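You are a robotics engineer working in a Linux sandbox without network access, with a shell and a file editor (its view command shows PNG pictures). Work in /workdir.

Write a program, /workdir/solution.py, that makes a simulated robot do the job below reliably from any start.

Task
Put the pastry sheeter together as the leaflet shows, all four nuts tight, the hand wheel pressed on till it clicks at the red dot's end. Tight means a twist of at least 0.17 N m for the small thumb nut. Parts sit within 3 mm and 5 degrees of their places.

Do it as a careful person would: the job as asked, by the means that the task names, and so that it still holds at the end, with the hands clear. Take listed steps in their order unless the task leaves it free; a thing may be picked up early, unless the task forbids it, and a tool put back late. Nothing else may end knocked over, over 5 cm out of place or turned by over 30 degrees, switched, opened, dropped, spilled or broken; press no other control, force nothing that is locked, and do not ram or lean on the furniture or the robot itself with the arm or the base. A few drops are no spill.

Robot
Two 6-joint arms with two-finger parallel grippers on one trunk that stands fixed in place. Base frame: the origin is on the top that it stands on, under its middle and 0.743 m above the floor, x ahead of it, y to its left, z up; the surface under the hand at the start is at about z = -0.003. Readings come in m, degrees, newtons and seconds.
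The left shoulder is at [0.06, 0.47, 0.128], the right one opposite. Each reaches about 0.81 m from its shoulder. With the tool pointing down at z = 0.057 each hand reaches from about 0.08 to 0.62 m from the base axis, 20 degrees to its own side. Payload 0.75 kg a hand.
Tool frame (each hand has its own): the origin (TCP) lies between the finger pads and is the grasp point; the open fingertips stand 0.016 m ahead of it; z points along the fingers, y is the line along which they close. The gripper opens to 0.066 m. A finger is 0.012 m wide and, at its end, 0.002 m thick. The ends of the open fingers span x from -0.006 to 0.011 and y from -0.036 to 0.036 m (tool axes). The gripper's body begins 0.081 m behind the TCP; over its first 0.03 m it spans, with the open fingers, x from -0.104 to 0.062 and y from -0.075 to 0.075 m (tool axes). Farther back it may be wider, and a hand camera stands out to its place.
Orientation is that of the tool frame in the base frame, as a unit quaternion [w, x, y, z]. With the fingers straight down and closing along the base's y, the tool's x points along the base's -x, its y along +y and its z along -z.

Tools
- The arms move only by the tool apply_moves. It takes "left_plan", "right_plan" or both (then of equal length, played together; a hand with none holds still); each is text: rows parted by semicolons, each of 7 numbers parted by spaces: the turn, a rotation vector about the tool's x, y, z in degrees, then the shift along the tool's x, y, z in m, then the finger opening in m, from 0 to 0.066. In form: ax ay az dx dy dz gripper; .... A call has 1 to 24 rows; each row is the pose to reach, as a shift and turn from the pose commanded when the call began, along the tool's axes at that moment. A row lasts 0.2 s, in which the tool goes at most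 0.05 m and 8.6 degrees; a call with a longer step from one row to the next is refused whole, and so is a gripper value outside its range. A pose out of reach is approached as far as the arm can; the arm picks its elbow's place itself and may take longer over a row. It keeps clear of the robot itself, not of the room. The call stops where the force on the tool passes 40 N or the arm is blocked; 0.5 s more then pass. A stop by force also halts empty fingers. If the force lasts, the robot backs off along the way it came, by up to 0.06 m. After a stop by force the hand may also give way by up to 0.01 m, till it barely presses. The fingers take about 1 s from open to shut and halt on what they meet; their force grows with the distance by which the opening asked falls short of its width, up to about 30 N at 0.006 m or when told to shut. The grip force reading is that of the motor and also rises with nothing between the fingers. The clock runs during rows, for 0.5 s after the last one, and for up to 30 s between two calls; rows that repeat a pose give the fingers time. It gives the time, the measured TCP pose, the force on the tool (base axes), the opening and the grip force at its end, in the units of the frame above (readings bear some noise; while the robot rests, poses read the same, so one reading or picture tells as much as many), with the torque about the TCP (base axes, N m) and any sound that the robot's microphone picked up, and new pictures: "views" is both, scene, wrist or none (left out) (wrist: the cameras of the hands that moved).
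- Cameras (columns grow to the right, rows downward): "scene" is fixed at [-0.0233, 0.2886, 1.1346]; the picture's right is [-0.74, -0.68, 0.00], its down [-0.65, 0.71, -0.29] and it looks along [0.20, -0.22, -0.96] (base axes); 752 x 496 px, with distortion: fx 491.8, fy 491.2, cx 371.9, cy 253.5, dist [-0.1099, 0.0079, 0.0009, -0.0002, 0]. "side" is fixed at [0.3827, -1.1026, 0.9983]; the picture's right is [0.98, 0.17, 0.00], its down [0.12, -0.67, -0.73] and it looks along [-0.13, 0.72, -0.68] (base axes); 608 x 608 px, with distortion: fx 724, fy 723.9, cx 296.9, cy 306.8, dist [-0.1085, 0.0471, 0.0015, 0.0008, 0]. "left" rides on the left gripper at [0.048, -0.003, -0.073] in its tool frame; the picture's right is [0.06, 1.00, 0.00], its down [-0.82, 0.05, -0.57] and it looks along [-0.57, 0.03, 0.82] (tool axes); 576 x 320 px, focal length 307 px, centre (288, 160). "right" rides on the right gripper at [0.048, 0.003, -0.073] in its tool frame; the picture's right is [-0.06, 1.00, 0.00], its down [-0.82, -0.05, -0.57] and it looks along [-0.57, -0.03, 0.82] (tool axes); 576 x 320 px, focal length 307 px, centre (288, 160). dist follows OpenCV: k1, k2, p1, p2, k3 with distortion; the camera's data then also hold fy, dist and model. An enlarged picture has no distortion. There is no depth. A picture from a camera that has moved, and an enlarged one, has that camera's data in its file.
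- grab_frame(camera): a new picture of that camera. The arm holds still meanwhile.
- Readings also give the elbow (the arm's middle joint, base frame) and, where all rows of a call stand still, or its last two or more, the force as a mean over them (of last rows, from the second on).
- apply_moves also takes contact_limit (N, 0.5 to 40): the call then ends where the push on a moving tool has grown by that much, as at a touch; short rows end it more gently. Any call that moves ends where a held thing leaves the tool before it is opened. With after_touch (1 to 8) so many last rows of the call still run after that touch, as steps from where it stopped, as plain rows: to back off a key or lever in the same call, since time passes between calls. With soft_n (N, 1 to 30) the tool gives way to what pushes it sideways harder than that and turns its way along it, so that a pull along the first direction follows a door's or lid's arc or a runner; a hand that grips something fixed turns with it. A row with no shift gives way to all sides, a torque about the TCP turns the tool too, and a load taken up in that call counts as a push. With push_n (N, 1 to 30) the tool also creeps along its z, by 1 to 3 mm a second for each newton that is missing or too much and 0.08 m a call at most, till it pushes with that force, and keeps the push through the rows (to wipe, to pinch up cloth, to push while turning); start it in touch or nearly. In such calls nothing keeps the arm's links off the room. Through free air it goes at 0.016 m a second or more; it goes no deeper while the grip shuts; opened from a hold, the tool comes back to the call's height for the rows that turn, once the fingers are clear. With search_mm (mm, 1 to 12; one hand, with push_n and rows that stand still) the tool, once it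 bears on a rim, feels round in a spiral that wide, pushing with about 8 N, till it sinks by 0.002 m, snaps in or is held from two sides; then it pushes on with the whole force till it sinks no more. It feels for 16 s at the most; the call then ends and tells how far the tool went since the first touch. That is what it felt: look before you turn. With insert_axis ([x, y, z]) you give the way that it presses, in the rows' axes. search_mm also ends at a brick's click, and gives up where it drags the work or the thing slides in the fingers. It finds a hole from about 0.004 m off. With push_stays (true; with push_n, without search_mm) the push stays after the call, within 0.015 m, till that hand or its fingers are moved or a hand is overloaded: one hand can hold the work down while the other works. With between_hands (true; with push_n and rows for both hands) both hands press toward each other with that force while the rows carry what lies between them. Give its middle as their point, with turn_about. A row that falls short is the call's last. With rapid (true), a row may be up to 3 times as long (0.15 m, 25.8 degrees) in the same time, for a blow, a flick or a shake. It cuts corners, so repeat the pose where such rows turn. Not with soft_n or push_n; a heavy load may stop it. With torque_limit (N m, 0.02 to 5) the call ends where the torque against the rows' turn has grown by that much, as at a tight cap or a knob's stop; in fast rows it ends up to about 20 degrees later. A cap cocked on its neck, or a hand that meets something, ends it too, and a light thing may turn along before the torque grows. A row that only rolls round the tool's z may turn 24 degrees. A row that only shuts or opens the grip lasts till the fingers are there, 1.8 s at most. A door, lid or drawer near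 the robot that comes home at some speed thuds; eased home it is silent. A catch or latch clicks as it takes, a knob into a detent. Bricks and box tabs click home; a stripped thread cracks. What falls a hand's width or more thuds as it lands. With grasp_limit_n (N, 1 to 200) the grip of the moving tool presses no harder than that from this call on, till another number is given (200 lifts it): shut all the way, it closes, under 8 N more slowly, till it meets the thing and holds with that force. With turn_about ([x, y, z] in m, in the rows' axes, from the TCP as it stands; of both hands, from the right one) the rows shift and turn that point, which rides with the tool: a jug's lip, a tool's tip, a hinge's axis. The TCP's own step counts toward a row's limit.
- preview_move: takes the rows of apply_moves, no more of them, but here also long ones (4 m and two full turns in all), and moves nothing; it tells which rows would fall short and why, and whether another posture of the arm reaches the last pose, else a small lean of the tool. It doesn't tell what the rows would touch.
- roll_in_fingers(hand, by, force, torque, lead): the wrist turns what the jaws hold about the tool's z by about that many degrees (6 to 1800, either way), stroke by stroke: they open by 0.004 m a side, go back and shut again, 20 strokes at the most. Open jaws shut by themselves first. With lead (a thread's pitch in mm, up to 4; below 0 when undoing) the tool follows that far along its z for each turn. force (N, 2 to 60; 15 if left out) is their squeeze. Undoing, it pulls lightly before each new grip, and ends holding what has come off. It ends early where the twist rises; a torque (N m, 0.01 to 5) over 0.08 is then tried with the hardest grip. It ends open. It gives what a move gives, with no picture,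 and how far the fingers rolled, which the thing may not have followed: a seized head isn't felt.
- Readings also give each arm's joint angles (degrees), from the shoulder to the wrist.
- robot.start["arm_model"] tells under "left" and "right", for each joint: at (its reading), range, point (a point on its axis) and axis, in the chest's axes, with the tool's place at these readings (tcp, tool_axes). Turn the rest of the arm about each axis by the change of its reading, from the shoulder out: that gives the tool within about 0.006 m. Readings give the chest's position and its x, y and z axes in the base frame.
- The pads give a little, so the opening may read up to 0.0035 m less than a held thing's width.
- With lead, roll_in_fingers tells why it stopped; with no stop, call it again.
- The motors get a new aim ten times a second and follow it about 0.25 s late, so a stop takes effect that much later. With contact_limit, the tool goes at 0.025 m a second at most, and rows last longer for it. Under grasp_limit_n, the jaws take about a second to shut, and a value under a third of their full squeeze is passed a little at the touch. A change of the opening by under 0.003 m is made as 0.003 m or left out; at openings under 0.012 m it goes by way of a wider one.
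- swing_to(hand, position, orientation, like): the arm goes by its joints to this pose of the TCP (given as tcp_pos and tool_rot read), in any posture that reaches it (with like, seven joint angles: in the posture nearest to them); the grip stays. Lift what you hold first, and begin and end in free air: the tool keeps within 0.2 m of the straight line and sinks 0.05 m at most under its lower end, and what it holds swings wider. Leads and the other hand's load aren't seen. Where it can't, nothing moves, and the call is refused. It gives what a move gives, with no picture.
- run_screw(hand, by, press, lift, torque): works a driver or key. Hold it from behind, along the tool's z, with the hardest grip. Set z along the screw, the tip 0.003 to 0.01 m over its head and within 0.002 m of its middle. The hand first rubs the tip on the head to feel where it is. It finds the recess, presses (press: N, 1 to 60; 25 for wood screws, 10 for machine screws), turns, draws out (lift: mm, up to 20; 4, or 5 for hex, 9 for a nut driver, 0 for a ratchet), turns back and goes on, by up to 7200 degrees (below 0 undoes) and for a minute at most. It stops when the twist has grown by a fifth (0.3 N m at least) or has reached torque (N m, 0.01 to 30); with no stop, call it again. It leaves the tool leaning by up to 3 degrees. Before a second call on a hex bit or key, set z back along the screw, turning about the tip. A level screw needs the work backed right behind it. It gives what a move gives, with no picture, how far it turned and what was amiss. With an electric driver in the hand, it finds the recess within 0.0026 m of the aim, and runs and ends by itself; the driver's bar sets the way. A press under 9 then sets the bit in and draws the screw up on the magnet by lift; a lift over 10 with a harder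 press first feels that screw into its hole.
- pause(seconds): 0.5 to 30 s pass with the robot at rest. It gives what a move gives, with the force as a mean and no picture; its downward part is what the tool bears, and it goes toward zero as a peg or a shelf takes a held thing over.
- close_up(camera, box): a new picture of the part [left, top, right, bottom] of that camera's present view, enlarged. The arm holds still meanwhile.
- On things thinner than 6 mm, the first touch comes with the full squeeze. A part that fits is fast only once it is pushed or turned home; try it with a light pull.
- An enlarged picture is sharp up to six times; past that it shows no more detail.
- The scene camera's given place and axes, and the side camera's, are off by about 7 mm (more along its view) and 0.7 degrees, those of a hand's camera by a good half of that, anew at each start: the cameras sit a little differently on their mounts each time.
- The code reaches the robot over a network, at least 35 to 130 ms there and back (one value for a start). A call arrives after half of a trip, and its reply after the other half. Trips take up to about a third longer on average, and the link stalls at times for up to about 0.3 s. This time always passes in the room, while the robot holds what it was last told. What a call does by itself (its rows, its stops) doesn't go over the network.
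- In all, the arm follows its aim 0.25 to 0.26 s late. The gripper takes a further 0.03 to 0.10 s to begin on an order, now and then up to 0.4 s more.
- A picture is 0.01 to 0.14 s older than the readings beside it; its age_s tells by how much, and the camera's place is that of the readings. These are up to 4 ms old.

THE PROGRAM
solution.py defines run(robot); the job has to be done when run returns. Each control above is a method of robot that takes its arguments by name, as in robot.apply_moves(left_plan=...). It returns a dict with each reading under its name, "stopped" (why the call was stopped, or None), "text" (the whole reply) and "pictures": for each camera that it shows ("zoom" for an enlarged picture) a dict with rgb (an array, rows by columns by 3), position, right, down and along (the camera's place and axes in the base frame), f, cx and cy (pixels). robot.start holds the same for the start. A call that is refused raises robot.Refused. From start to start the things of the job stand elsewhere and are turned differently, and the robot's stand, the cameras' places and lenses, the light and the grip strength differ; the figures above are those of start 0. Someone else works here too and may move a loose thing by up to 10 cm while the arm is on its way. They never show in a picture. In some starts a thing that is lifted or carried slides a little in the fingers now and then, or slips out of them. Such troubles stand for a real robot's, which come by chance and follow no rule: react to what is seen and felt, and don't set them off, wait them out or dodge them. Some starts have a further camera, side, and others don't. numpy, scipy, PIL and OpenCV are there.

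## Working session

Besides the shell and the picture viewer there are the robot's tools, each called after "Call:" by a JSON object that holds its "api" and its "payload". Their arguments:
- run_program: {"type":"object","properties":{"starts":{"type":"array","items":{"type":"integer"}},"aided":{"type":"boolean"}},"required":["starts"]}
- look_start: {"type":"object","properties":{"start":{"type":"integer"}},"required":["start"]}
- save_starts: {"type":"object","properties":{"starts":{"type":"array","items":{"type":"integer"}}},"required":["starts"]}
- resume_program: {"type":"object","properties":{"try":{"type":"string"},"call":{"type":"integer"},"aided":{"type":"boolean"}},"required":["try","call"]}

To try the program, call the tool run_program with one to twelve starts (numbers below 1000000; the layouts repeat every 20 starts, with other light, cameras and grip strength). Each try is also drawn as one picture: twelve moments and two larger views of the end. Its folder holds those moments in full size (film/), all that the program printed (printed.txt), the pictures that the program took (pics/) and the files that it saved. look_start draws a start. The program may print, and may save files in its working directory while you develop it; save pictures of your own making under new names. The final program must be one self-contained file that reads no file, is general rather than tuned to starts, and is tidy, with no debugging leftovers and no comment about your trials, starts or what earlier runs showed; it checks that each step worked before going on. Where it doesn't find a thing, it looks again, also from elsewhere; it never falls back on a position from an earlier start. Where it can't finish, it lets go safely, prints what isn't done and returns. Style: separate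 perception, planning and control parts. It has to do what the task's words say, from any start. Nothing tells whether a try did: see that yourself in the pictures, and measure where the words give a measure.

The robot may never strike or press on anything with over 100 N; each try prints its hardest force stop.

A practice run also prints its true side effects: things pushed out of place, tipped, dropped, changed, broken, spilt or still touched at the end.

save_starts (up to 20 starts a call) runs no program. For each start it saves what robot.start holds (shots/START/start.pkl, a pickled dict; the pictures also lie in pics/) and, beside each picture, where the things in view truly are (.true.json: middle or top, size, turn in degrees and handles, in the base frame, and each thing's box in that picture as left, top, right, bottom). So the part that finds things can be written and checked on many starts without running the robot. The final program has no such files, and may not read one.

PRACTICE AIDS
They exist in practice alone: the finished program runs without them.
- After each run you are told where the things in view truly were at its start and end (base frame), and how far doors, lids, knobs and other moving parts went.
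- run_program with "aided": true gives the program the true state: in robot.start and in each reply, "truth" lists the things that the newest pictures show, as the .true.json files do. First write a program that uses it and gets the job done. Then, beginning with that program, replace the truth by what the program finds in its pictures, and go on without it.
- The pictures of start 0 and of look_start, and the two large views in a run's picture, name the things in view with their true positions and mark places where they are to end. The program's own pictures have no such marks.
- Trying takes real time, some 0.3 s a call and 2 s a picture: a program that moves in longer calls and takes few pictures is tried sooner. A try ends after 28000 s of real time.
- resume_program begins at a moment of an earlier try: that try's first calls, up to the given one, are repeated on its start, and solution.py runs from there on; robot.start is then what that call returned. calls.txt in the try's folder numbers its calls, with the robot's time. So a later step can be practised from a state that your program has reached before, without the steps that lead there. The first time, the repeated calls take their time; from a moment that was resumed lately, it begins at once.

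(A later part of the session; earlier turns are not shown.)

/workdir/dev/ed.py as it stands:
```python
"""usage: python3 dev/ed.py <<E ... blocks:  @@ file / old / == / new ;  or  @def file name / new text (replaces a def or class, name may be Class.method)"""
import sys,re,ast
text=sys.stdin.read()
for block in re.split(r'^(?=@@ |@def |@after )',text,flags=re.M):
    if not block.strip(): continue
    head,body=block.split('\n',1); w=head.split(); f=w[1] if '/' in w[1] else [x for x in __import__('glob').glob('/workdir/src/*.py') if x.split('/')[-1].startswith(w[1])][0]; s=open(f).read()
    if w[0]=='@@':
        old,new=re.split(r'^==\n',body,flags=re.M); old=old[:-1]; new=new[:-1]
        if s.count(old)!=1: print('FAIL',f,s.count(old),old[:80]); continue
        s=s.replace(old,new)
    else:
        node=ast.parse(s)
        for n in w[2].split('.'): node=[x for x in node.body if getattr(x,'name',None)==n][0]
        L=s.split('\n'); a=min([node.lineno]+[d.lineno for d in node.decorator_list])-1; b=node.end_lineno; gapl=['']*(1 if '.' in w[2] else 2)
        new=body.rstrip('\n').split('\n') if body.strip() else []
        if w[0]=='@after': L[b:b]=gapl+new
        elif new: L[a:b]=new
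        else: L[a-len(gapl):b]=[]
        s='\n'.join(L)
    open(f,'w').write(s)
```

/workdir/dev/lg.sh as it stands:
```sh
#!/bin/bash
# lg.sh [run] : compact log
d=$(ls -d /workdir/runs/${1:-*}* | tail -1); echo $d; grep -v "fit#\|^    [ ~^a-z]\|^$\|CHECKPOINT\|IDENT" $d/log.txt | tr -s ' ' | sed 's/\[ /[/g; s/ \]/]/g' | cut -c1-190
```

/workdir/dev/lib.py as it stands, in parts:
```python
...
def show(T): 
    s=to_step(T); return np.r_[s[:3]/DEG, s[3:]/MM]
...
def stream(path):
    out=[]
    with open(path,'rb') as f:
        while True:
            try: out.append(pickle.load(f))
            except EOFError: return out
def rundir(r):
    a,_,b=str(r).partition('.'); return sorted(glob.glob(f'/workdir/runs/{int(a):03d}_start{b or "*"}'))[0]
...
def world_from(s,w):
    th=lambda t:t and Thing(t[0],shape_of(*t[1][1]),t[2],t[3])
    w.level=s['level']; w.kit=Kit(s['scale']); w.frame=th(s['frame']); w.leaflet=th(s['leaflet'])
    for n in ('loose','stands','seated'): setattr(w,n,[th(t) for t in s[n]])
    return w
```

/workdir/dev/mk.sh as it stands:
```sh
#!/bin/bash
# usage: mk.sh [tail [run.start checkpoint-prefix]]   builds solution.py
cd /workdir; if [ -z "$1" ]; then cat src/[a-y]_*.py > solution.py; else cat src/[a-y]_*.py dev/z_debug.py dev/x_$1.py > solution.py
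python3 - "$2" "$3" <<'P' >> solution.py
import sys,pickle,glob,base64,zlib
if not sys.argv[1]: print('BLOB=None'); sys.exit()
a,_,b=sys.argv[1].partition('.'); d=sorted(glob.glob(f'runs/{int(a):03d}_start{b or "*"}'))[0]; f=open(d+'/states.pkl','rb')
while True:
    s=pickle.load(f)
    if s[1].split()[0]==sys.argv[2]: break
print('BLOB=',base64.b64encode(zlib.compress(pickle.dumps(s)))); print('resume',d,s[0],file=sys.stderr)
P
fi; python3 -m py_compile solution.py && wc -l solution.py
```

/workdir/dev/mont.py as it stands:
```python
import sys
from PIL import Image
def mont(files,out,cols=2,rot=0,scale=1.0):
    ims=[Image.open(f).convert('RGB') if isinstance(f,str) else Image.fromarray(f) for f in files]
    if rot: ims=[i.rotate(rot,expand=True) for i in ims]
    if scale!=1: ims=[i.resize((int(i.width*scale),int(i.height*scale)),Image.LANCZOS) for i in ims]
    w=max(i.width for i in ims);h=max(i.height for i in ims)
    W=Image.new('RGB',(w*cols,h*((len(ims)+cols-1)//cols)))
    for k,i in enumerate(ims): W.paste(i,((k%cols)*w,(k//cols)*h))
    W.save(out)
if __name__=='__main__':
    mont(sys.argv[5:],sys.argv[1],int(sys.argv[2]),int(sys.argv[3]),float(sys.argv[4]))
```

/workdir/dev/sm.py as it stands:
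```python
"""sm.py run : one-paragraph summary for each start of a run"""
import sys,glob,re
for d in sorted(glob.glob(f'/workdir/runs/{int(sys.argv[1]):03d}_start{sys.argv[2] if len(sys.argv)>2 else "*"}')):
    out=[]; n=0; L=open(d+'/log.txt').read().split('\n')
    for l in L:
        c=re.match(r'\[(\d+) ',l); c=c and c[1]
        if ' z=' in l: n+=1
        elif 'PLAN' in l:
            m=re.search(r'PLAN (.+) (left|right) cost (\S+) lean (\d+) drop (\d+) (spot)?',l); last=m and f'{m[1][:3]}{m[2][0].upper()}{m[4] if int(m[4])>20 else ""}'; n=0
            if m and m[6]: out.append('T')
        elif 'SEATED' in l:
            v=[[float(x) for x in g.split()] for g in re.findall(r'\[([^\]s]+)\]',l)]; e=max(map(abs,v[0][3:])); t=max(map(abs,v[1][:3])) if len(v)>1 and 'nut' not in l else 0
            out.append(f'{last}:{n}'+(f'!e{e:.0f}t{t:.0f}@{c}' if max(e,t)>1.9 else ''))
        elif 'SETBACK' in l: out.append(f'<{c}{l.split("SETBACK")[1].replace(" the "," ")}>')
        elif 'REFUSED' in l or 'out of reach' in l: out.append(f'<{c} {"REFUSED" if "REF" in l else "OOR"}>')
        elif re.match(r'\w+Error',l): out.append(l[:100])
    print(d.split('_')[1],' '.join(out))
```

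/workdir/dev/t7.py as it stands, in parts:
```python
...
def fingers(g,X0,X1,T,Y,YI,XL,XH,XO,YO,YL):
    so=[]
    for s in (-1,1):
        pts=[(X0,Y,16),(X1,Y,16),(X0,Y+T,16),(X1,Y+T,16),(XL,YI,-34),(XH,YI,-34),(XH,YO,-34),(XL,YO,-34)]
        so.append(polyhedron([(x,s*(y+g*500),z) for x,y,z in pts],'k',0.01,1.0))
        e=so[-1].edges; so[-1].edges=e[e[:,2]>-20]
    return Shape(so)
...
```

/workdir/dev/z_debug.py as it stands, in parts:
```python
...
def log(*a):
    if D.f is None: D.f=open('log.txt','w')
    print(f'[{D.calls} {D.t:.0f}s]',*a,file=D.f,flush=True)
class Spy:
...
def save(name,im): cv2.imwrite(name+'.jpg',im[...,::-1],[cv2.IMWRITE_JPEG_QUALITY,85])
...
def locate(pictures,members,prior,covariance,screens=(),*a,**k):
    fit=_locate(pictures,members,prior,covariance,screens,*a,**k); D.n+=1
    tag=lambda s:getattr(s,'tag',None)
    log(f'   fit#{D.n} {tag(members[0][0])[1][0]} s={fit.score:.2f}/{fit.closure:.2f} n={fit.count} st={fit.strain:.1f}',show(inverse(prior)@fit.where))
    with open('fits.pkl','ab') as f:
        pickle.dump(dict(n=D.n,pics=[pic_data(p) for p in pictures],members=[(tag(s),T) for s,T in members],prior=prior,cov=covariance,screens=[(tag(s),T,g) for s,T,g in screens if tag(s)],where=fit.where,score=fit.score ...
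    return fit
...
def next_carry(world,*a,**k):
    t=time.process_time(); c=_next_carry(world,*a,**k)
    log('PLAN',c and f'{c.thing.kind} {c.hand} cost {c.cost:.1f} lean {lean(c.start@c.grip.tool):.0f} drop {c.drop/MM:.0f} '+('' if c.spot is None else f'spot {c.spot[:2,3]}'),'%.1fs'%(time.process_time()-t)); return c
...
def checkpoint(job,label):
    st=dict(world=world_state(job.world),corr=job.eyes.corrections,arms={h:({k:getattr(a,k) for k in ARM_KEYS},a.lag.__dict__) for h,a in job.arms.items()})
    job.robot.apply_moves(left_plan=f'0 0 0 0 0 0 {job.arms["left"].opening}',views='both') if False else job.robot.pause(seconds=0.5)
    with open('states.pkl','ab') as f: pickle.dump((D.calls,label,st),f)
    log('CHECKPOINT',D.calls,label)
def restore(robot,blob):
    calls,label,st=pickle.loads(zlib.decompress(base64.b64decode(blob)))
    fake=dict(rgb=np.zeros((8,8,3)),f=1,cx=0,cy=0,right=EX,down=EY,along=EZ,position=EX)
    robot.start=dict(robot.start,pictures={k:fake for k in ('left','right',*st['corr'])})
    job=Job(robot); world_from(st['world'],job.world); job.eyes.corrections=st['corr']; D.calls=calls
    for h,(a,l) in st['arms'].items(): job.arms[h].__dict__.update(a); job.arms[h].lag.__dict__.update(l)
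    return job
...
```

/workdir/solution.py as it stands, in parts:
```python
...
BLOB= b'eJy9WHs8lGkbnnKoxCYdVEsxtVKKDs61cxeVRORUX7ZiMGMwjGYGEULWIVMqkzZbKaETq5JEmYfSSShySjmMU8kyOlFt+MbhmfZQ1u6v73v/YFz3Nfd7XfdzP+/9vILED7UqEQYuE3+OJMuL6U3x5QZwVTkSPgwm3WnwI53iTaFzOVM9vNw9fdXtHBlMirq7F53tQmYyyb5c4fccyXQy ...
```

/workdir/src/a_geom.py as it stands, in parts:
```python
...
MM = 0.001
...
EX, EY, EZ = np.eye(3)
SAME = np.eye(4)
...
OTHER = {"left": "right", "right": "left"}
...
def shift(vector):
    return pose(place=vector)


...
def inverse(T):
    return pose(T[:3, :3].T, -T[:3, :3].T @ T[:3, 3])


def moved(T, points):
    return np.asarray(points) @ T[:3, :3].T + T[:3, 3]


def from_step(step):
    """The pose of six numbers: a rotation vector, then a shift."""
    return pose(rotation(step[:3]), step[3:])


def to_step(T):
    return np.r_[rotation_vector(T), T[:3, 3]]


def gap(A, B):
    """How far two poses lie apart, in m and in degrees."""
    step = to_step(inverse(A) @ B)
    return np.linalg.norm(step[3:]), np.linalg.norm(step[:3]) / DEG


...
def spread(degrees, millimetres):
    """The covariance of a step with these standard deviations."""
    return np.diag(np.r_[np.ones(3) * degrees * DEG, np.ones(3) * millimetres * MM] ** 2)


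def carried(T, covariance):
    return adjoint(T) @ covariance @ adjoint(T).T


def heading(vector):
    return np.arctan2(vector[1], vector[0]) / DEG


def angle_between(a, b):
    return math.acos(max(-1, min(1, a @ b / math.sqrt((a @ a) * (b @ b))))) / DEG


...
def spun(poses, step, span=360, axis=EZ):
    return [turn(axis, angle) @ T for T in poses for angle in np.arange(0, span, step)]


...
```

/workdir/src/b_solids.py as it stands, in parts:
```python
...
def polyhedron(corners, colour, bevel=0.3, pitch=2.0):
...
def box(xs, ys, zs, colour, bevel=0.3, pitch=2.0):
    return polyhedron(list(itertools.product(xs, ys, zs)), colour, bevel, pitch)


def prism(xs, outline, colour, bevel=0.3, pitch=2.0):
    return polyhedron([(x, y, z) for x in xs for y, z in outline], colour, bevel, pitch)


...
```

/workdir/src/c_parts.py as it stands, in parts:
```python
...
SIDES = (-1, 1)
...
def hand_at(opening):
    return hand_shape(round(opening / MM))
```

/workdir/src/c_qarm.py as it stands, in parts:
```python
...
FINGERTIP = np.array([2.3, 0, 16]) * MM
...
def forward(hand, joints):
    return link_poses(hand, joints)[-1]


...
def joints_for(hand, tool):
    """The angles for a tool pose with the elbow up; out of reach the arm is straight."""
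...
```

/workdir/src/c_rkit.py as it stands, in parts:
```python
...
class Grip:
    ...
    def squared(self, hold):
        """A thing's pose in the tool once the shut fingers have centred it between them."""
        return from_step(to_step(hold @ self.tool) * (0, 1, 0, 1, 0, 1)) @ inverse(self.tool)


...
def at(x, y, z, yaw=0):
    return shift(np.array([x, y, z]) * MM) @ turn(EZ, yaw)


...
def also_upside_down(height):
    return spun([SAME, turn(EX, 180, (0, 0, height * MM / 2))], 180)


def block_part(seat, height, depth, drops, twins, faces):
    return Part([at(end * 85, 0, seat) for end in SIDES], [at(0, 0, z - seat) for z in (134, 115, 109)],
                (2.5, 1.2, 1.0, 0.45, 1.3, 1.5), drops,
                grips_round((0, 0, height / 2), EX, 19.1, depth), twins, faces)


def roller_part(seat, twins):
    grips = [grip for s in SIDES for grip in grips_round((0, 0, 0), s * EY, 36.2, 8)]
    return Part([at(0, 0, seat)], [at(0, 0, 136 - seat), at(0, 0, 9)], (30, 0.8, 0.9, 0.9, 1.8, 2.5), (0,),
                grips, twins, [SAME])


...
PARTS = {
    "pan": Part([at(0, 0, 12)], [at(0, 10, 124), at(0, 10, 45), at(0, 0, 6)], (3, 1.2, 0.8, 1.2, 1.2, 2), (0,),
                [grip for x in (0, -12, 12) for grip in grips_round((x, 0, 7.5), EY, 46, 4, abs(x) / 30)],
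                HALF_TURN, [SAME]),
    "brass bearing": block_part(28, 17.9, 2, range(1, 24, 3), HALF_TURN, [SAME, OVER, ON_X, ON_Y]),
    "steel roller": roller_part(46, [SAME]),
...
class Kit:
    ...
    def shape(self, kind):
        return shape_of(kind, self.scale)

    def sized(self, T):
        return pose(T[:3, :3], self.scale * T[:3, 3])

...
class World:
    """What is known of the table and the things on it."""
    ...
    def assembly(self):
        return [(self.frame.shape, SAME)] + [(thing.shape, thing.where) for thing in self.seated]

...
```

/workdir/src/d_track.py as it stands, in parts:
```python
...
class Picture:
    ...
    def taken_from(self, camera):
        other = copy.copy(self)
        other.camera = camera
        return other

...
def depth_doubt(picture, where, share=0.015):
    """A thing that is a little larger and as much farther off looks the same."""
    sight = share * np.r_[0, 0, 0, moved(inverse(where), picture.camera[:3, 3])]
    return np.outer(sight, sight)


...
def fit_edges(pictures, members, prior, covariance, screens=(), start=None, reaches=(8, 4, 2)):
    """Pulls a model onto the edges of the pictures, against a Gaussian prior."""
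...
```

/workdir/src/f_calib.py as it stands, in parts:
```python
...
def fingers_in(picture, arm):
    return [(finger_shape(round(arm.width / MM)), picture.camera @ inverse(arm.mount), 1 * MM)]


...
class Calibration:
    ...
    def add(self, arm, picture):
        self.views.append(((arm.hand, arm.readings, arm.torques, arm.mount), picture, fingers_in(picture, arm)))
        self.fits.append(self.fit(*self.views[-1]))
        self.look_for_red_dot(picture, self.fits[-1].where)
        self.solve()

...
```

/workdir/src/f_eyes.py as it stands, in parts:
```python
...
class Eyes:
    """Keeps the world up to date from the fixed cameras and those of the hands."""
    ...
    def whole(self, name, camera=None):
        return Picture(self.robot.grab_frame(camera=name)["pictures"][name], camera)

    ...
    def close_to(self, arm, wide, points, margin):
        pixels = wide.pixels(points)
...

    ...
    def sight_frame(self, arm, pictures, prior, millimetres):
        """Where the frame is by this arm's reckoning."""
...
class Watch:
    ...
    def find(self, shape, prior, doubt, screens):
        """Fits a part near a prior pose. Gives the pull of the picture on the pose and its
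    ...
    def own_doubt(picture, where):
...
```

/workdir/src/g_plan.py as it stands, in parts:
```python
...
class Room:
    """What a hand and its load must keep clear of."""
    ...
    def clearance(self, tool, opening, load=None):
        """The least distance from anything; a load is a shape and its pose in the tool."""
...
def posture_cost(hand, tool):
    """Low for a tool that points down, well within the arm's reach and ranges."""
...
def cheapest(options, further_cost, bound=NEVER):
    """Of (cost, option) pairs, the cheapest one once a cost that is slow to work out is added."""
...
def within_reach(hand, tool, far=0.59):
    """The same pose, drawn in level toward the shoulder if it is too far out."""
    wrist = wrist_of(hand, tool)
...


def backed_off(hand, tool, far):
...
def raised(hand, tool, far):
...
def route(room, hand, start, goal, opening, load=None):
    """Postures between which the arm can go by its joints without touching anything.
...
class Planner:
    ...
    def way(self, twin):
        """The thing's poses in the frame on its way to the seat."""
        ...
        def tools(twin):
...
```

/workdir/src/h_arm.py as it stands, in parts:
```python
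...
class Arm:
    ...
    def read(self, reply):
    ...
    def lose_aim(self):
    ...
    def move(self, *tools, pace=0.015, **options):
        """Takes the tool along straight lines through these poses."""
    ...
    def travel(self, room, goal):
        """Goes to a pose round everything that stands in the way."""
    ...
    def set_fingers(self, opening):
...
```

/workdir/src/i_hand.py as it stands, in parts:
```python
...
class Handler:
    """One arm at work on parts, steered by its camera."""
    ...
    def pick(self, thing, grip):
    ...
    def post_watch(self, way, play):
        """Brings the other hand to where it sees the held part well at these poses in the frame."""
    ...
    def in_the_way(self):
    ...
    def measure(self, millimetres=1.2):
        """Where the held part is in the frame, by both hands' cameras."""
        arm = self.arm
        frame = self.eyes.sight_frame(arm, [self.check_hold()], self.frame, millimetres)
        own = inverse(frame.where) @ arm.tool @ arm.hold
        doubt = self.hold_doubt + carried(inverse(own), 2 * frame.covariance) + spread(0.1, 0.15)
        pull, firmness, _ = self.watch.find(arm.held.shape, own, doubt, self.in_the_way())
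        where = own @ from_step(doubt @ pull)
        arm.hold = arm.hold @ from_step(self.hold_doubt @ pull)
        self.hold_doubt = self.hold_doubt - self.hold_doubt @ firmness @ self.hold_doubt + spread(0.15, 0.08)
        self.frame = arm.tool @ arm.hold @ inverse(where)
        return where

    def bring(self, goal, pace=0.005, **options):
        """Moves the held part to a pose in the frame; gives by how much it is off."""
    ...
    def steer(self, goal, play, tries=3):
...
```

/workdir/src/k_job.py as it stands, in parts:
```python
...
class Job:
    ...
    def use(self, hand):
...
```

```bash
cd /workdir && python3 dev/ed.py <<'E'
@def c_parts block_solids
def block_solids(height, notch_above, notch_below, colour):
    xs, low, high = (-9.5, 9.5), 5.3 * notch_below, height - 5.3 * notch_above
    slope = [(2.5, low), (7.05, 0), (7.05, height), (2.5, high)]
    flank = [(7.05, 0), (11.1, 0), (12.1, 1), (12.1, height - 1), (11.1, height), (7.05, height)]
    lip = [(9.5, 0), (7.8, 0), (6.5, 2.1), (6.5, height - 2.1), (7.8, height), (9.5, height)]
    solids = [box(xs, (-2.5, 2.5), (low, high), colour, 0.2, 1.3)]
    for s in SIDES:
        solids += [prism(xs, [(s * y, z) for y, z in outline], colour, 0.2, 1.3) for outline in (slope, flank)]
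        solids += [polyhedron([(u * x, s * y, z) for x, z in lip for y in (12.1, 17.05)], colour, 0.2, 1.3)
                   for u in SIDES]
    return solids, []
@@ c_parts
block_solids(17.9,
==
block_solids(18,
@@ c_parts
block_solids(38.9,
==
block_solids(39,
@@ c_parts
block_solids(24.3,
==
block_solids(24.4,
@@ c_rkit
block_part(28, 17.9,
==
block_part(28, 18,
@@ c_rkit
block_part(45.9, 38.9, -3, (1, 5, 9), also_upside_down(38.9)
==
block_part(46, 39, -3, (1, 5, 9), also_upside_down(39)
@@ c_rkit
roller_part(84.8,
==
roller_part(85,
@@ c_rkit
block_part(84.8, 24.3,
==
block_part(85, 24.4,
@def f_eyes Eyes.sight_held
@def f_eyes Watch.look
    def look(self, shape, where, screens):
        """A view of a part that is about here, trued up by the frame beside it."""
        picture = self.eyes.close_to(self.arm, self.wide, moved(where, shape.points), 25)
        screens = screens + fingers_in(picture, self.arm)
        nudge = fit_edges([picture], self.world.assembly(), SAME, spread((0.03, 0.03, 0.3), (0.5, 0.5, 0.2)),
                          screens + [(shape, where, 2 * MM)])
        if nudge.strain > 1.5:
            self.wide = self.wide.taken_from(inverse(nudge.where) @ self.wide.camera)
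        return View(picture.taken_from(inverse(nudge.where) @ picture.camera), shape,
                    screens + [(other, T, 0.0) for other, T in self.world.assembly()])
@def f_eyes Watch.find
@def f_eyes Watch.own_doubt
@@ f_eyes
class Watch:
==
@dataclass(eq=False)
class Belief:
    where: np.ndarray
    doubt: np.ndarray
    score: float = 0.0
    rest: np.ndarray = None     # the step that the last view put down to the camera's place


@dataclass(eq=False)
class View:
    """A picture of a part, and what may hide it."""
    picture: Picture
    shape: Shape
    screens: list

    @staticmethod
    def bias(picture, where):
        return depth_doubt(picture, where, 0.01) + spread(0.4, 0.2)

    def refine(self, belief, slack=0, origin=SAME, unsure=0):
        """A belief in the light of this picture. The belief may count from an origin, whose
        error adds the covariance unsure to that of the part."""
        prior = origin @ belief.where
        doubt = belief.doubt + unsure + self.bias(self.picture, prior)
        fit = locate([self.picture], [(self.shape, SAME)], prior, doubt, self.screens, slack=slack)
        stiffness = np.linalg.inv(doubt)
        pull, gain = stiffness @ to_step(inverse(prior) @ fit.where), belief.doubt @ stiffness
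        return Belief(belief.where @ from_step(belief.doubt @ pull),
                      belief.doubt - gain @ (doubt - fit.covariance) @ gain.T,
                      belief.score + fit.score - 0.002 * fit.strain ** 2, np.dot(unsure, pull))


class Watch:
@@ g_plan
Watch.own_doubt(view, where)
==
View.bias(view, where)
@@ g_plan
def nearness_cost(
==
def blindness_cost(tool):
    """A hand's camera that looks in from the side sees little of what lies below the fingers."""
    return (max(0, angle_between(tool[:3, :3] @ (-0.55, 0, 0.84), -EZ) - 45) / 18) ** 2


def nearness_cost(
@@ g_plan
        return cheapest([(grip.cost + max(posture_cost(hand, T) for T in tools(twin)), twin)
==
        return cheapest([(grip.cost + max(posture_cost(hand, T) + blindness_cost(T) for T in tools(twin)), twin)
@@ g_plan
        return cheapest([(0.6 * posture_cost(hand, T @ grip.tool), T) for T in starts], nearness, bound)
==
        return cheapest([(0.6 * posture_cost(hand, T @ grip.tool) + 0.3 * blindness_cost(T @ grip.tool), T)
                         for T in starts], nearness, bound)
@def i_hand Handler.__init__
    def __init__(self, arm, other, eyes):
        self.arm, self.hand, self.other, self.eyes, self.world = arm, arm.hand, other, eyes, eyes.world
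        self.frame = self.world.frame.where     # by this arm's reckoning
        self.hold_doubt = self.watch = None
@@ i_hand
        self.seen_hold = None
        self.check_hold()
==
        self.check_hold()
@def i_hand Handler.check_hold
    def own_view(self):
        """The load as this hand's camera sees it, in the tool's axes."""
        arm = self.arm
        picture, frame = self.eyes.whole(self.hand, arm.mount), inverse(arm.tool) @ self.frame
        return View(picture, arm.held.shape,
                    fingers_in(picture, arm) + [(shape, frame @ T, 0.5 * MM) for shape, T in self.world.assembly()])

    def slipped(self):
        """What is known of the hold if the load may have slid or swivelled, and how much wider to search."""
        pads = inverse(self.arm.hold) @ shift(0.5 * FINGERTIP)
        return (Belief(self.arm.grip.squared(self.arm.hold), carried(pads, spread((1.2, 5, 1.2), (2, 0.6, 2)))),
                carried(pads, spread((0, 5, 0), (2, 0, 3))))

    def check_hold(self):
        view = self.own_view()
        belief = view.refine(*self.slipped())
        self.arm.hold, self.hold_doubt = belief.where, belief.doubt
        return view.picture
@def i_hand Handler.measure
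    def measure(self, millimetres=1.2):
        """Where the held part is in the frame, by both hands' cameras.

        Either it sits in the fingers as before, or it has slipped as one of the cameras
        suggests; the account that suits both pictures best is taken."""
        arm, own = self.arm, self.own_view()
        frame = self.eyes.sight_frame(arm, [own.picture.taken_from(arm.tool @ arm.mount)], self.frame, millimetres)
        tool = inverse(frame.where) @ arm.tool
        side = self.watch.look(arm.held.shape, tool @ arm.hold, [(hand_at(arm.width), tool, 1.5 * MM)])
        watched = functools.partial(side.refine, origin=tool, unsure=spread(0.1, 0.15) + carried(
            inverse(tool @ arm.hold), 2 * frame.covariance))
        stayed = watched(Belief(arm.hold, self.hold_doubt + spread(0.15, 0.08)), spread(1, 1.5))
        stayed.score += own.refine(Belief(stayed.where, spread(0.1, 0.1))).score + 0.06
        best = max(stayed, watched(own.refine(*self.slipped())), key=lambda belief: belief.score)
        led = watched(*self.slipped())
        if led.score > 0.3 and max(np.divide(gap(led.where, best.where), (1 * MM, 2))) > 1:
            checked = own.refine(Belief(led.where, 2 * led.doubt + spread(0.3, 0.3)))
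            best = max(best, watched(checked), key=lambda belief: belief.score)
        arm.hold, self.hold_doubt = best.where, best.doubt
        where = tool @ arm.hold @ from_step(best.rest)
        self.frame = arm.tool @ arm.hold @ inverse(where)
        return where
@@ i_hand
        doubt = spread(1.5, (1, 1.5, 2))
        thing.where = carry.seat @ from_step(doubt @ self.watch.find(thing.shape, carry.seat, doubt, self.in_the_way())[0])
==
        view = self.watch.look(thing.shape, carry.seat, self.in_the_way())
        thing.where = view.refine(Belief(carry.seat, spread(1.5, (1, 1.5, 2))), spread(1.5, 2)).where
@@ i_hand
            if error[5] < 2.5 or reached > max(depth + 3, 8):
==
            if error[5] < 3.5 or reached > max(depth + 3, 8):
E
grep -n "staticmethod" -A1 src/f_eyes.py; dev/mk.sh go 24 1
```

```text
181:    @staticmethod
182-    def bias(picture, where):
2414 solution.pyresume runs/024_start23 185
```

```bash
cd /workdir && python3 dev/ed.py <<'E'
@@ dev/z_debug.py
    c=p.camera; return dict(png=cv2.imencode('.jpg',p.rgb,[cv2.IMWRITE_JPEG_QUALITY,98,cv2.IMWRITE_JPEG_SAMPLING_FACTOR,cv2.IMWRITE_JPEG_SAMPLING_FACTOR_444])[1].tobytes(),
==
    key=zlib.crc32(p.rgb); new=key not in D.keys; D.keys.add(key)
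    c=p.camera; return dict(key=key,png=new and cv2.imencode('.jpg',p.rgb,[cv2.IMWRITE_JPEG_QUALITY,96,cv2.IMWRITE_JPEG_SAMPLING_FACTOR,cv2.IMWRITE_JPEG_SAMPLING_FACTOR_444])[1].tobytes(),
@@ dev/z_debug.py
class D: f=None;
==
class D: keys=set(); f=None;
@@ dev/lib.py
def fits_of(run): return {r['n']:r for r in stream(rundir(run)+'/fits.pkl')}
==
def fits_of(run):
    R=stream(rundir(run)+'/fits.pkl'); K={}
    for r in R:
        for p in r['pics']:
            if 'key' in p: p['png']=K.setdefault(p['key'],p['png'])
    return {r['n']:r for r in R}
E
dev/mk.sh go 24 1; df -h /workdir | tail -1; du -sh runs runs/018_start20/*
```

```text
2415 solution.py
/dev/vda        252G  3.2G   78G   4% /
1.7G	runsresume runs/024_start23 185
```

Call:
{"api": "resume_program", "payload": {"try": "024_start23", "call": 185, "aided": true}}

```text
start 23: the program ran to its end; ended at 717 s after 377 calls; force stops 0; side effects: sh cap0 is still touched; picture: runs/025_start23/film.png
truly, at the start (base frame, m): sheeter frame middle [0.384, 0.044, 0.063], turned 167.0 degrees; flour pan middle [0.469, 0.452, 0.0], turned 83.0 degrees; brass bearing middle [0.32, -0.214, 0.003], turned 20.0 degrees; brass bearing middle [0.316, -0.275, 0.003], turned -168.0 degrees; blue gap block middle [0.501, -0.42, 0.014], turned -37.0 degrees; blue gap block middle [0.273, -0.465, 0.014], turned 132.0 degrees; black bearing middle [0.592, -0.341, 0.006], turned 112.0 degrees; black bearing middle [0.118, -0.096, 0.006], turned -169.0 degrees; steel drive roller middle [0.222, 0.355, 0.019], turned 160.0 degrees; white upper roller middle [0.295, 0.339, 0.019], turned 160.0 degrees; clamp bar middle [0.361, -0.144, -0.001], turned 104.0 degrees; feed board middle [0.472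, 0.244, 0.02], turned -128.0 degrees; clamp bar middle [0.46, -0.22, -0.001], turned -49.0 degrees; feed board middle [0.6, 0.452, 0.02], turned -140.0 degrees; finger guard middle [0.198, 0.088, 0.019], turned -109.0 degrees; small thumb nut middle [0.37, -0.232, 0.002], turned 96.0 degrees
truly, at the end (base frame, m): sheeter frame middle [0.384, 0.044, 0.063], turned 167.0 degrees; flour pan middle [0.383, 0.044, 0.015], turned 167.0 degrees; brass bearing middle [0.473, 0.023, 0.035], turned 167.0 degrees; brass bearing middle [0.294, 0.063, 0.035], turned -13.0 degrees; blue gap block middle [0.295, 0.064, 0.066], turned -13.0 degrees; blue gap block middle [0.474, 0.024, 0.066], turned -12.0 degrees; black bearing middle [0.591, -0.342, 0.035], turned 112.0 degrees; black bearing middle [0.473, 0.023, 0.1], turned 167.0 degrees; steel drive roller middle [0.373, 0.046, 0.044], turned 77.0 degrees; white upper roller middle [0.384, 0.043, 0.086], turned 77.0 degrees; clamp bar middle [0.361, -0.144, -0.001], turned 104.0 degrees; feed board middle [0.472, 0.244, 0.02], turned -128.0 degrees; clamp bar middle [0.46, -0.22, -0.001], turned -49.0 degrees; feed board middle [0.6, 0.452, 0.02], turned -140.0 degrees; finger guard middle [0.198, 0.088, 0.019], turned -109.0 degrees; small thumb nut middle [0.37, -0.232, 0.002], turned 96.0 degrees
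```

```bash
cd /workdir && python3 dev/sm.py 25
```

```text
start23 braR38:9 braR:10 steL:3 bluR37:10 bluR23:8 whiL:4 blaR38:8 T <562 there is no free way for arm>
```

```bash
cd /workdir && cat > dev/t23.py <<'E'
exec(open('/workdir/dev/lib.py').read())
st=stream(rundir(25)+'/states.pkl')[-1][2]; w=world_from(st['world'],World())
c=next_carry(w,[t for t in w.loose if t.kind=='black bearing'],w.kit.sized(PARTS['black bearing'].seats[1])); w.loose.remove(c.thing)
a,b=raised(c.hand,c.start@c.grip.tool,.03),raised(c.hand,c.spot@c.grip.tool,.025); room=Room(w); load=(c.thing.shape,inverse(c.grip.tool))
print(c.spot[:3,3],show(w.leaflet.where),joints_for(c.hand,a),joints_for(c.hand,b),[room.clearance(T,c.grip.width,load)/MM for T in (c.start@c.grip.tool,a,b)],route(room,c.hand,a,b,c.grip.width,load))
E
python3 dev/t23.py; dev/lg.sh 025 | tail -12 | head -3
```

```text
[ 0.09 -0.07 -0.01] [  0.     0.     0.03 536.25 -89.05  -7.33] [   8.4    24.16  116.7   148.9    23.2  -157.89] [  57.45   23.88  118.79   69.36   67.66 -139.07] [np.float64(0.0), np.float64(12.106147930804322), 15.0] [[   1.74   15.96  122.75  133.11   24.24 -146.2 ]
 [   8.4     4.49  104.52   45.72   16.51  -51.4 ]
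 [  57.45   23.88  118.79   69.36   67.66 -139.07]]
[542 690s] PLAN black bearing right cost 11.8 lean 60 drop 0 spot [0.09 -0.07] 0.9s
[562 716s] PICKED black bearing w=19.9/20.6 off [-0.2 0.1 -0.5 -0.1 -0. 0.2]
[562 716s] SETBACK there is no free way for the arm
```

```bash
cd /workdir && python3 dev/ed.py <<'E'
@def g_plan waypoints
def waypoints(hand, start, goal, count):
    """Poses above and beside both ends of a journey, and some in the air between them."""
    chance = np.random.default_rng(0)
    for tool in (start, goal):
        for far in (0.03, 0.07, 0.12, 0.18, 0.25):
            yield within_reach(hand, shift(far * EZ) @ tool)
            yield backed_off(hand, tool, far)
        for T in spun([SAME], 60):
            yield within_reach(hand, shift(T[:3, :3] @ (0.05, 0, 0.03)) @ tool)
    ends = np.array([joints_for(hand, start), joints_for(hand, goal)])
    for index in range(count):
        joints = ends[0] + chance.random(6) * (ends[1] - ends[0])
        joints[:3] = joints[0] + chance.normal(0, count / 8), chance.uniform(-25, 15), chance.uniform(55, 105)
        joints[3:5] = chance.random() * joints[3], chance.uniform(60, 105)
        if index % 4 < 2:
            joints[3:] = ends[index % 4, 3:]
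        yield forward(hand, joints)
@@ g_plan
def route(room, hand, start, goal, opening, load=None):
==
def route(room, hand, start, goal, opening, load, count, berth):
@@ g_plan
min(12 * MM, *(free
==
min(berth, *(free
@@ g_plan
in waypoints(hand, start, goal) if
==
in waypoints(hand, start, goal, count) if
@@ g_plan
    for _ in range(500):
==
    for _ in range(10 * count):
@@ h_arm
        postures = route(room, self.hand, self.tool, goal, max(self.width, self.opening), self.load)
        if postures is None:
            raise
==
        for effort in ((30, 12 * MM), (120, 6 * MM)):
            postures = route(room, self.hand, self.tool, goal, max(self.width, self.opening), self.load, *effort)
            if postures is not None:
                break
        else:
            raise
E
dev/mk.sh go 25 8
```

```text
2420 solution.pyresume runs/025_start23 542
```

Call:
{"api": "resume_program", "payload": {"try": "025_start23", "call": 542, "aided": true}}

```text
start 23: the program ran to its end; ended at 823 s after 100 calls; force stops 0; side effects: none; picture: runs/026_start23/film.png
truly, at the start (base frame, m): sheeter frame middle [0.384, 0.044, 0.063], turned 167.0 degrees; flour pan middle [0.469, 0.452, 0.0], turned 83.0 degrees; brass bearing middle [0.32, -0.214, 0.003], turned 20.0 degrees; brass bearing middle [0.316, -0.275, 0.003], turned -168.0 degrees; blue gap block middle [0.501, -0.42, 0.014], turned -37.0 degrees; blue gap block middle [0.273, -0.465, 0.014], turned 132.0 degrees; black bearing middle [0.592, -0.341, 0.006], turned 112.0 degrees; black bearing middle [0.118, -0.096, 0.006], turned -169.0 degrees; steel drive roller middle [0.222, 0.355, 0.019], turned 160.0 degrees; white upper roller middle [0.295, 0.339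, 0.019], turned 160.0 degrees; clamp bar middle [0.361, -0.144, -0.001], turned 104.0 degrees; feed board middle [0.472, 0.244, 0.02], turned -128.0 degrees; clamp bar middle [0.46, -0.22, -0.001], turned -49.0 degrees; feed board middle [0.6, 0.452, 0.02], turned -140.0 degrees; finger guard middle [0.198, 0.088, 0.019], turned -109.0 degrees; small thumb nut middle [0.37, -0.232, 0.002], turned 96.0 degrees
truly, at the end (base frame, m):
```

```bash
cd /workdir && python3 dev/sm.py 26
```

```text
start23 T blaL:6 T <626 board has slipped out of fingers> <642 no hand can bring a board to its place> <642 no hand can bring a board to its place> <642 no hand can bring a board to its place> <642 no hand can bring a board to its place> <642 no hand can bring a board to its place> <642 no hand can bring a board to its place> <642 no hand can bring a board to its place> <642 board could not be fitted>
```

```bash
cd /workdir && grep -v "fit#" runs/026_start23/log.txt | grep -A7 "PLAN board" | cut -c1-150 | head -9; ls runs/026_start23/ runs/026_start23/pics | tail -8; python3 - <<'E'
exec(open('/workdir/dev/lib.py').read())
f=sorted(glob.glob('runs/026_start23/pics/*scene.png'))[-1]; Image.open(f).crop((40,60,520,400)).resize((960,680),Image.BICUBIC).save('dev/m.png')
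E
```

```text
[612 784s] PLAN board left cost 2.3 lean 0 drop 0 spot [ 0.13 -0.07] 1.1s
[625 802s]  PICKED board w=59.8/60.4 off [-0.   0.2  0.  -0.4  0.   0.7]
[626 808s]    > apply_moves stopped in row 19 (left hand): the held thing left the tool; the commanded pose is now the measured one
[626 808s] SETBACK the board has slipped out of the fingers
[642 822s]  IDENT board 0.49 [477.72 283.59]
[642 822s] PLAN None 0.5s
[642 822s] SETBACK no hand can bring a board to its place
[642 822s] PLAN None 0.5s
691_zoom.json
691_zoom.png
692_zoom.json
692_zoom.png
694_left.json
694_left.png
695_zoom.json
695_zoom.png
```

View /workdir/dev/m.png

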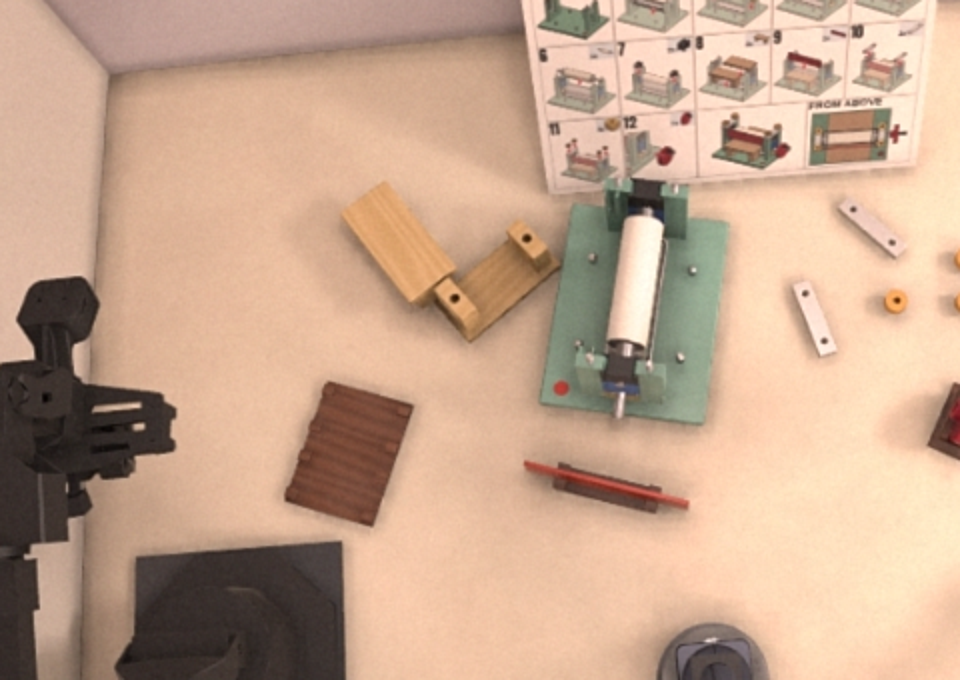

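```bash
cd /workdir && rm -rf runs/00[2-9]* runs/01[0-2]*/pics runs/01[3-7]*/pics; cat > dev/x_nut.py <<'E'
def run(robot):
    robot=Spy(robot)
    try:
        job=restore(robot,BLOB); w=job.world
        steps=[(kind,w.kit.sized(seat)) for kind,part in PARTS.items() for seat in part.seats]
        for kind,seat in steps[len(w.seated):14]:
            job.fit(kind,seat); checkpoint(job,f'{len(w.seated)} {kind}')
        for mode,(kind,seat) in zip(('own','api'),steps[14:16]):
            c=next_carry(w,[t for t in w.loose if t.kind==kind],seat); arm=job.use(c.hand); h=Handler(arm,job.arms[OTHER[c.hand]],job.eyes)
            c.thing.where=c.start; h.pick(c.thing,c.grip); part=PARTS[kind]; way=[seat@w.kit.sized(T) for T in part.way]
            arm.travel(Room(w),h.frame@way[0]@inverse(arm.hold)); h.post_watch(way+[seat],part.play); h.measure(2.5)
            for g in way: h.steer(g,part.play)
            for z in (8,6,4,2,0): e=h.bring(seat@at(0,0,z),0.002,touching=True); hz=z+e[5]
            def height():
                b=h.watch.look(c.thing.shape,seat@at(0,0,hz),h.in_the_way()).refine(Belief(seat@at(0,0,hz),spread(2,(.7,.7,2))),spread(1,2)); return show(inverse(seat)@b.where)
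            h.bring(seat@at(0,0,hz-1),0.002,touching=True)
            hold=arm.hold; arm.held=None; W=arm.width
            tool=lambda a,z:h.frame@seat@at(0,0,z,a)@inverse(hold)
            if mode=='own':
                a=0
                for i in range(30):
                    st=arm.move(*[tool(x,hz-1) for x in np.linspace(a,-55,int((a+55)/6.5)+2)[1:]],touching=True,torque_limit=0.25)
                    M=arm.moment; got=heading((inverse(h.frame)@arm.tool@hold)[:3,0]); F=arm.force
                    arm.set_fingers(W+8*MM); e=height(); hz=e[5]; log(f' stroke {i} to {got:.0f} M {M} F {F.round(0)} nut {e.round(1)}')
                    if st: break
                    a=55; arm.move(*[tool(x,hz) for x in np.linspace(got,a,18)[1:]]); arm.set_fingers(0)
            else:
                for i in range(5):
                    r=arm.read(robot.roll_in_fingers(hand=c.hand,by=720,torque=0.3,lead=1.0)); e=height(); hz=e[5]; log(f' roll {i} M {arm.moment} nut {e.round(1)}',[k for k in r if not k.startswith(('left','right'))])
                    if hz<0.3 and i: break
                arm.lose_aim()
            arm.move(raised(c.hand,arm.tool,0.04))
    except Exception: log(traceback.format_exc())
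E
dev/mk.sh nut 18.20 11
```

```text
2442 solution.pyresume runs/018_start20 748
```

Call:
{"api": "resume_program", "payload": {"try": "018_start20", "call": 748, "aided": true}}

```text
start 20: the program ran to its end; ended at 979 s after 91 calls; force stops 0; side effects: none; picture: runs/027_start20/film.png
truly, at the start (base frame, m): sheeter frame middle [0.304, 0.019, 0.057], turned 77.0 degrees; flour pan middle [0.368, 0.251, 0.003], turned 101.0 degrees; brass bearing middle [0.403, -0.157, 0.005], turned -148.0 degrees; brass bearing middle [0.226, -0.429, 0.005], turned -28.0 degrees; blue gap block middle [0.141, -0.154, 0.015], turned 168.0 degrees; blue gap block middle [0.263, -0.53, 0.015], turned 116.0 degrees; black bearing middle [0.543, -0.331, 0.008], turned 10.0 degrees; black bearing middle [0.407, -0.314, 0.008], turned 71.0 degrees; steel drive roller middle [0.111, 0.271, 0.019], turned -34.0 degrees; white upper roller middle [0.171, 0.242, 0.019], turned 146.0 degrees; clamp bar middle [0.307, -0.167, 0.002], turned -83.0 degrees; feed board middle [0.48, 0.247, 0.02], turned 91.0 degrees; clamp bar middle [0.461, -0.159, 0.002], turned -179.0 degrees; feed board middle [0.362, 0.475, 0.02], turned -165.0 degrees; finger guard middle [0.141, -0.023, 0.019], turned -101.0 degrees; small thumb nut middle [0.335, -0.232, 0.004], turned -125.0 degrees
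truly, at the end (base frame, m): sheeter frame middle [0.304, 0.019, 0.057], turned 77.0 degrees; flour pan middle [0.304, 0.019, 0.016], turned 77.0 degrees; brass bearing middle [0.286, -0.058, 0.033], turned 77.0 degrees; brass bearing middle [0.322, 0.097, 0.033], turned 77.0 degrees; blue gap block middle [0.286, -0.058, 0.06], turned -103.0 degrees; blue gap block middle [0.322, 0.097, 0.06], turned -102.0 degrees; black bearing middle [0.322, 0.097, 0.089], turned 77.0 degrees; black bearing middle [0.286, -0.058, 0.089], turned 77.0 degrees; steel drive roller middle [0.307, 0.029, 0.041], turned 167.0 degrees; white upper roller middle [0.304, 0.02, 0.078], turned -13.0 degrees; clamp bar middle [0.286, -0.059, 0.106], turned -103.0 degrees; feed board middle [0.26, 0.03, 0.033], turned 77.0 degrees; clamp bar middle [0.461, -0.159, 0.002], turned -179.0 degrees; feed board middle [0.349, 0.01, 0.033], turned 77.0 degrees; finger guard middle [0.332, 0.013, 0.084], turned -103.0 degrees; small thumb nut middle [0.335, -0.232, 0.004], turned -125.0 degrees
```

```bash
cd /workdir && python3 dev/sm.py 27; dev/lg.sh 027 | grep "SEATED"; dev/lg.sh 027 | grep -A70 "PLAN nut" | cut -d' ' -f3- | sed 's/slip.*//'
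```

```text
start20 guaL:7 barR:4 <839 no hand can bring a bar to its place> <839 no hand can bring a bar to its place> <839 no hand can bring a bar to its place> <839 no hand can bring a bar to its place> <839 no hand can bring a bar to its place> <839 no hand can bring a bar to its place> <839 no hand can bring a bar to its place> <839 no hand can bring a bar to its place> <839 bar could not be fitted>
[799 935s] SEATED guard [-0.7 -0.4 0.4 0.1 -0.2 1.7] T[0.5 -0.7 1.4 0.]
[838 978s] SEATED bar [-0.2 0.1 -0.1 -0.1 0.1 0.2] T[-1.2 -0. 0.2 0.]
```

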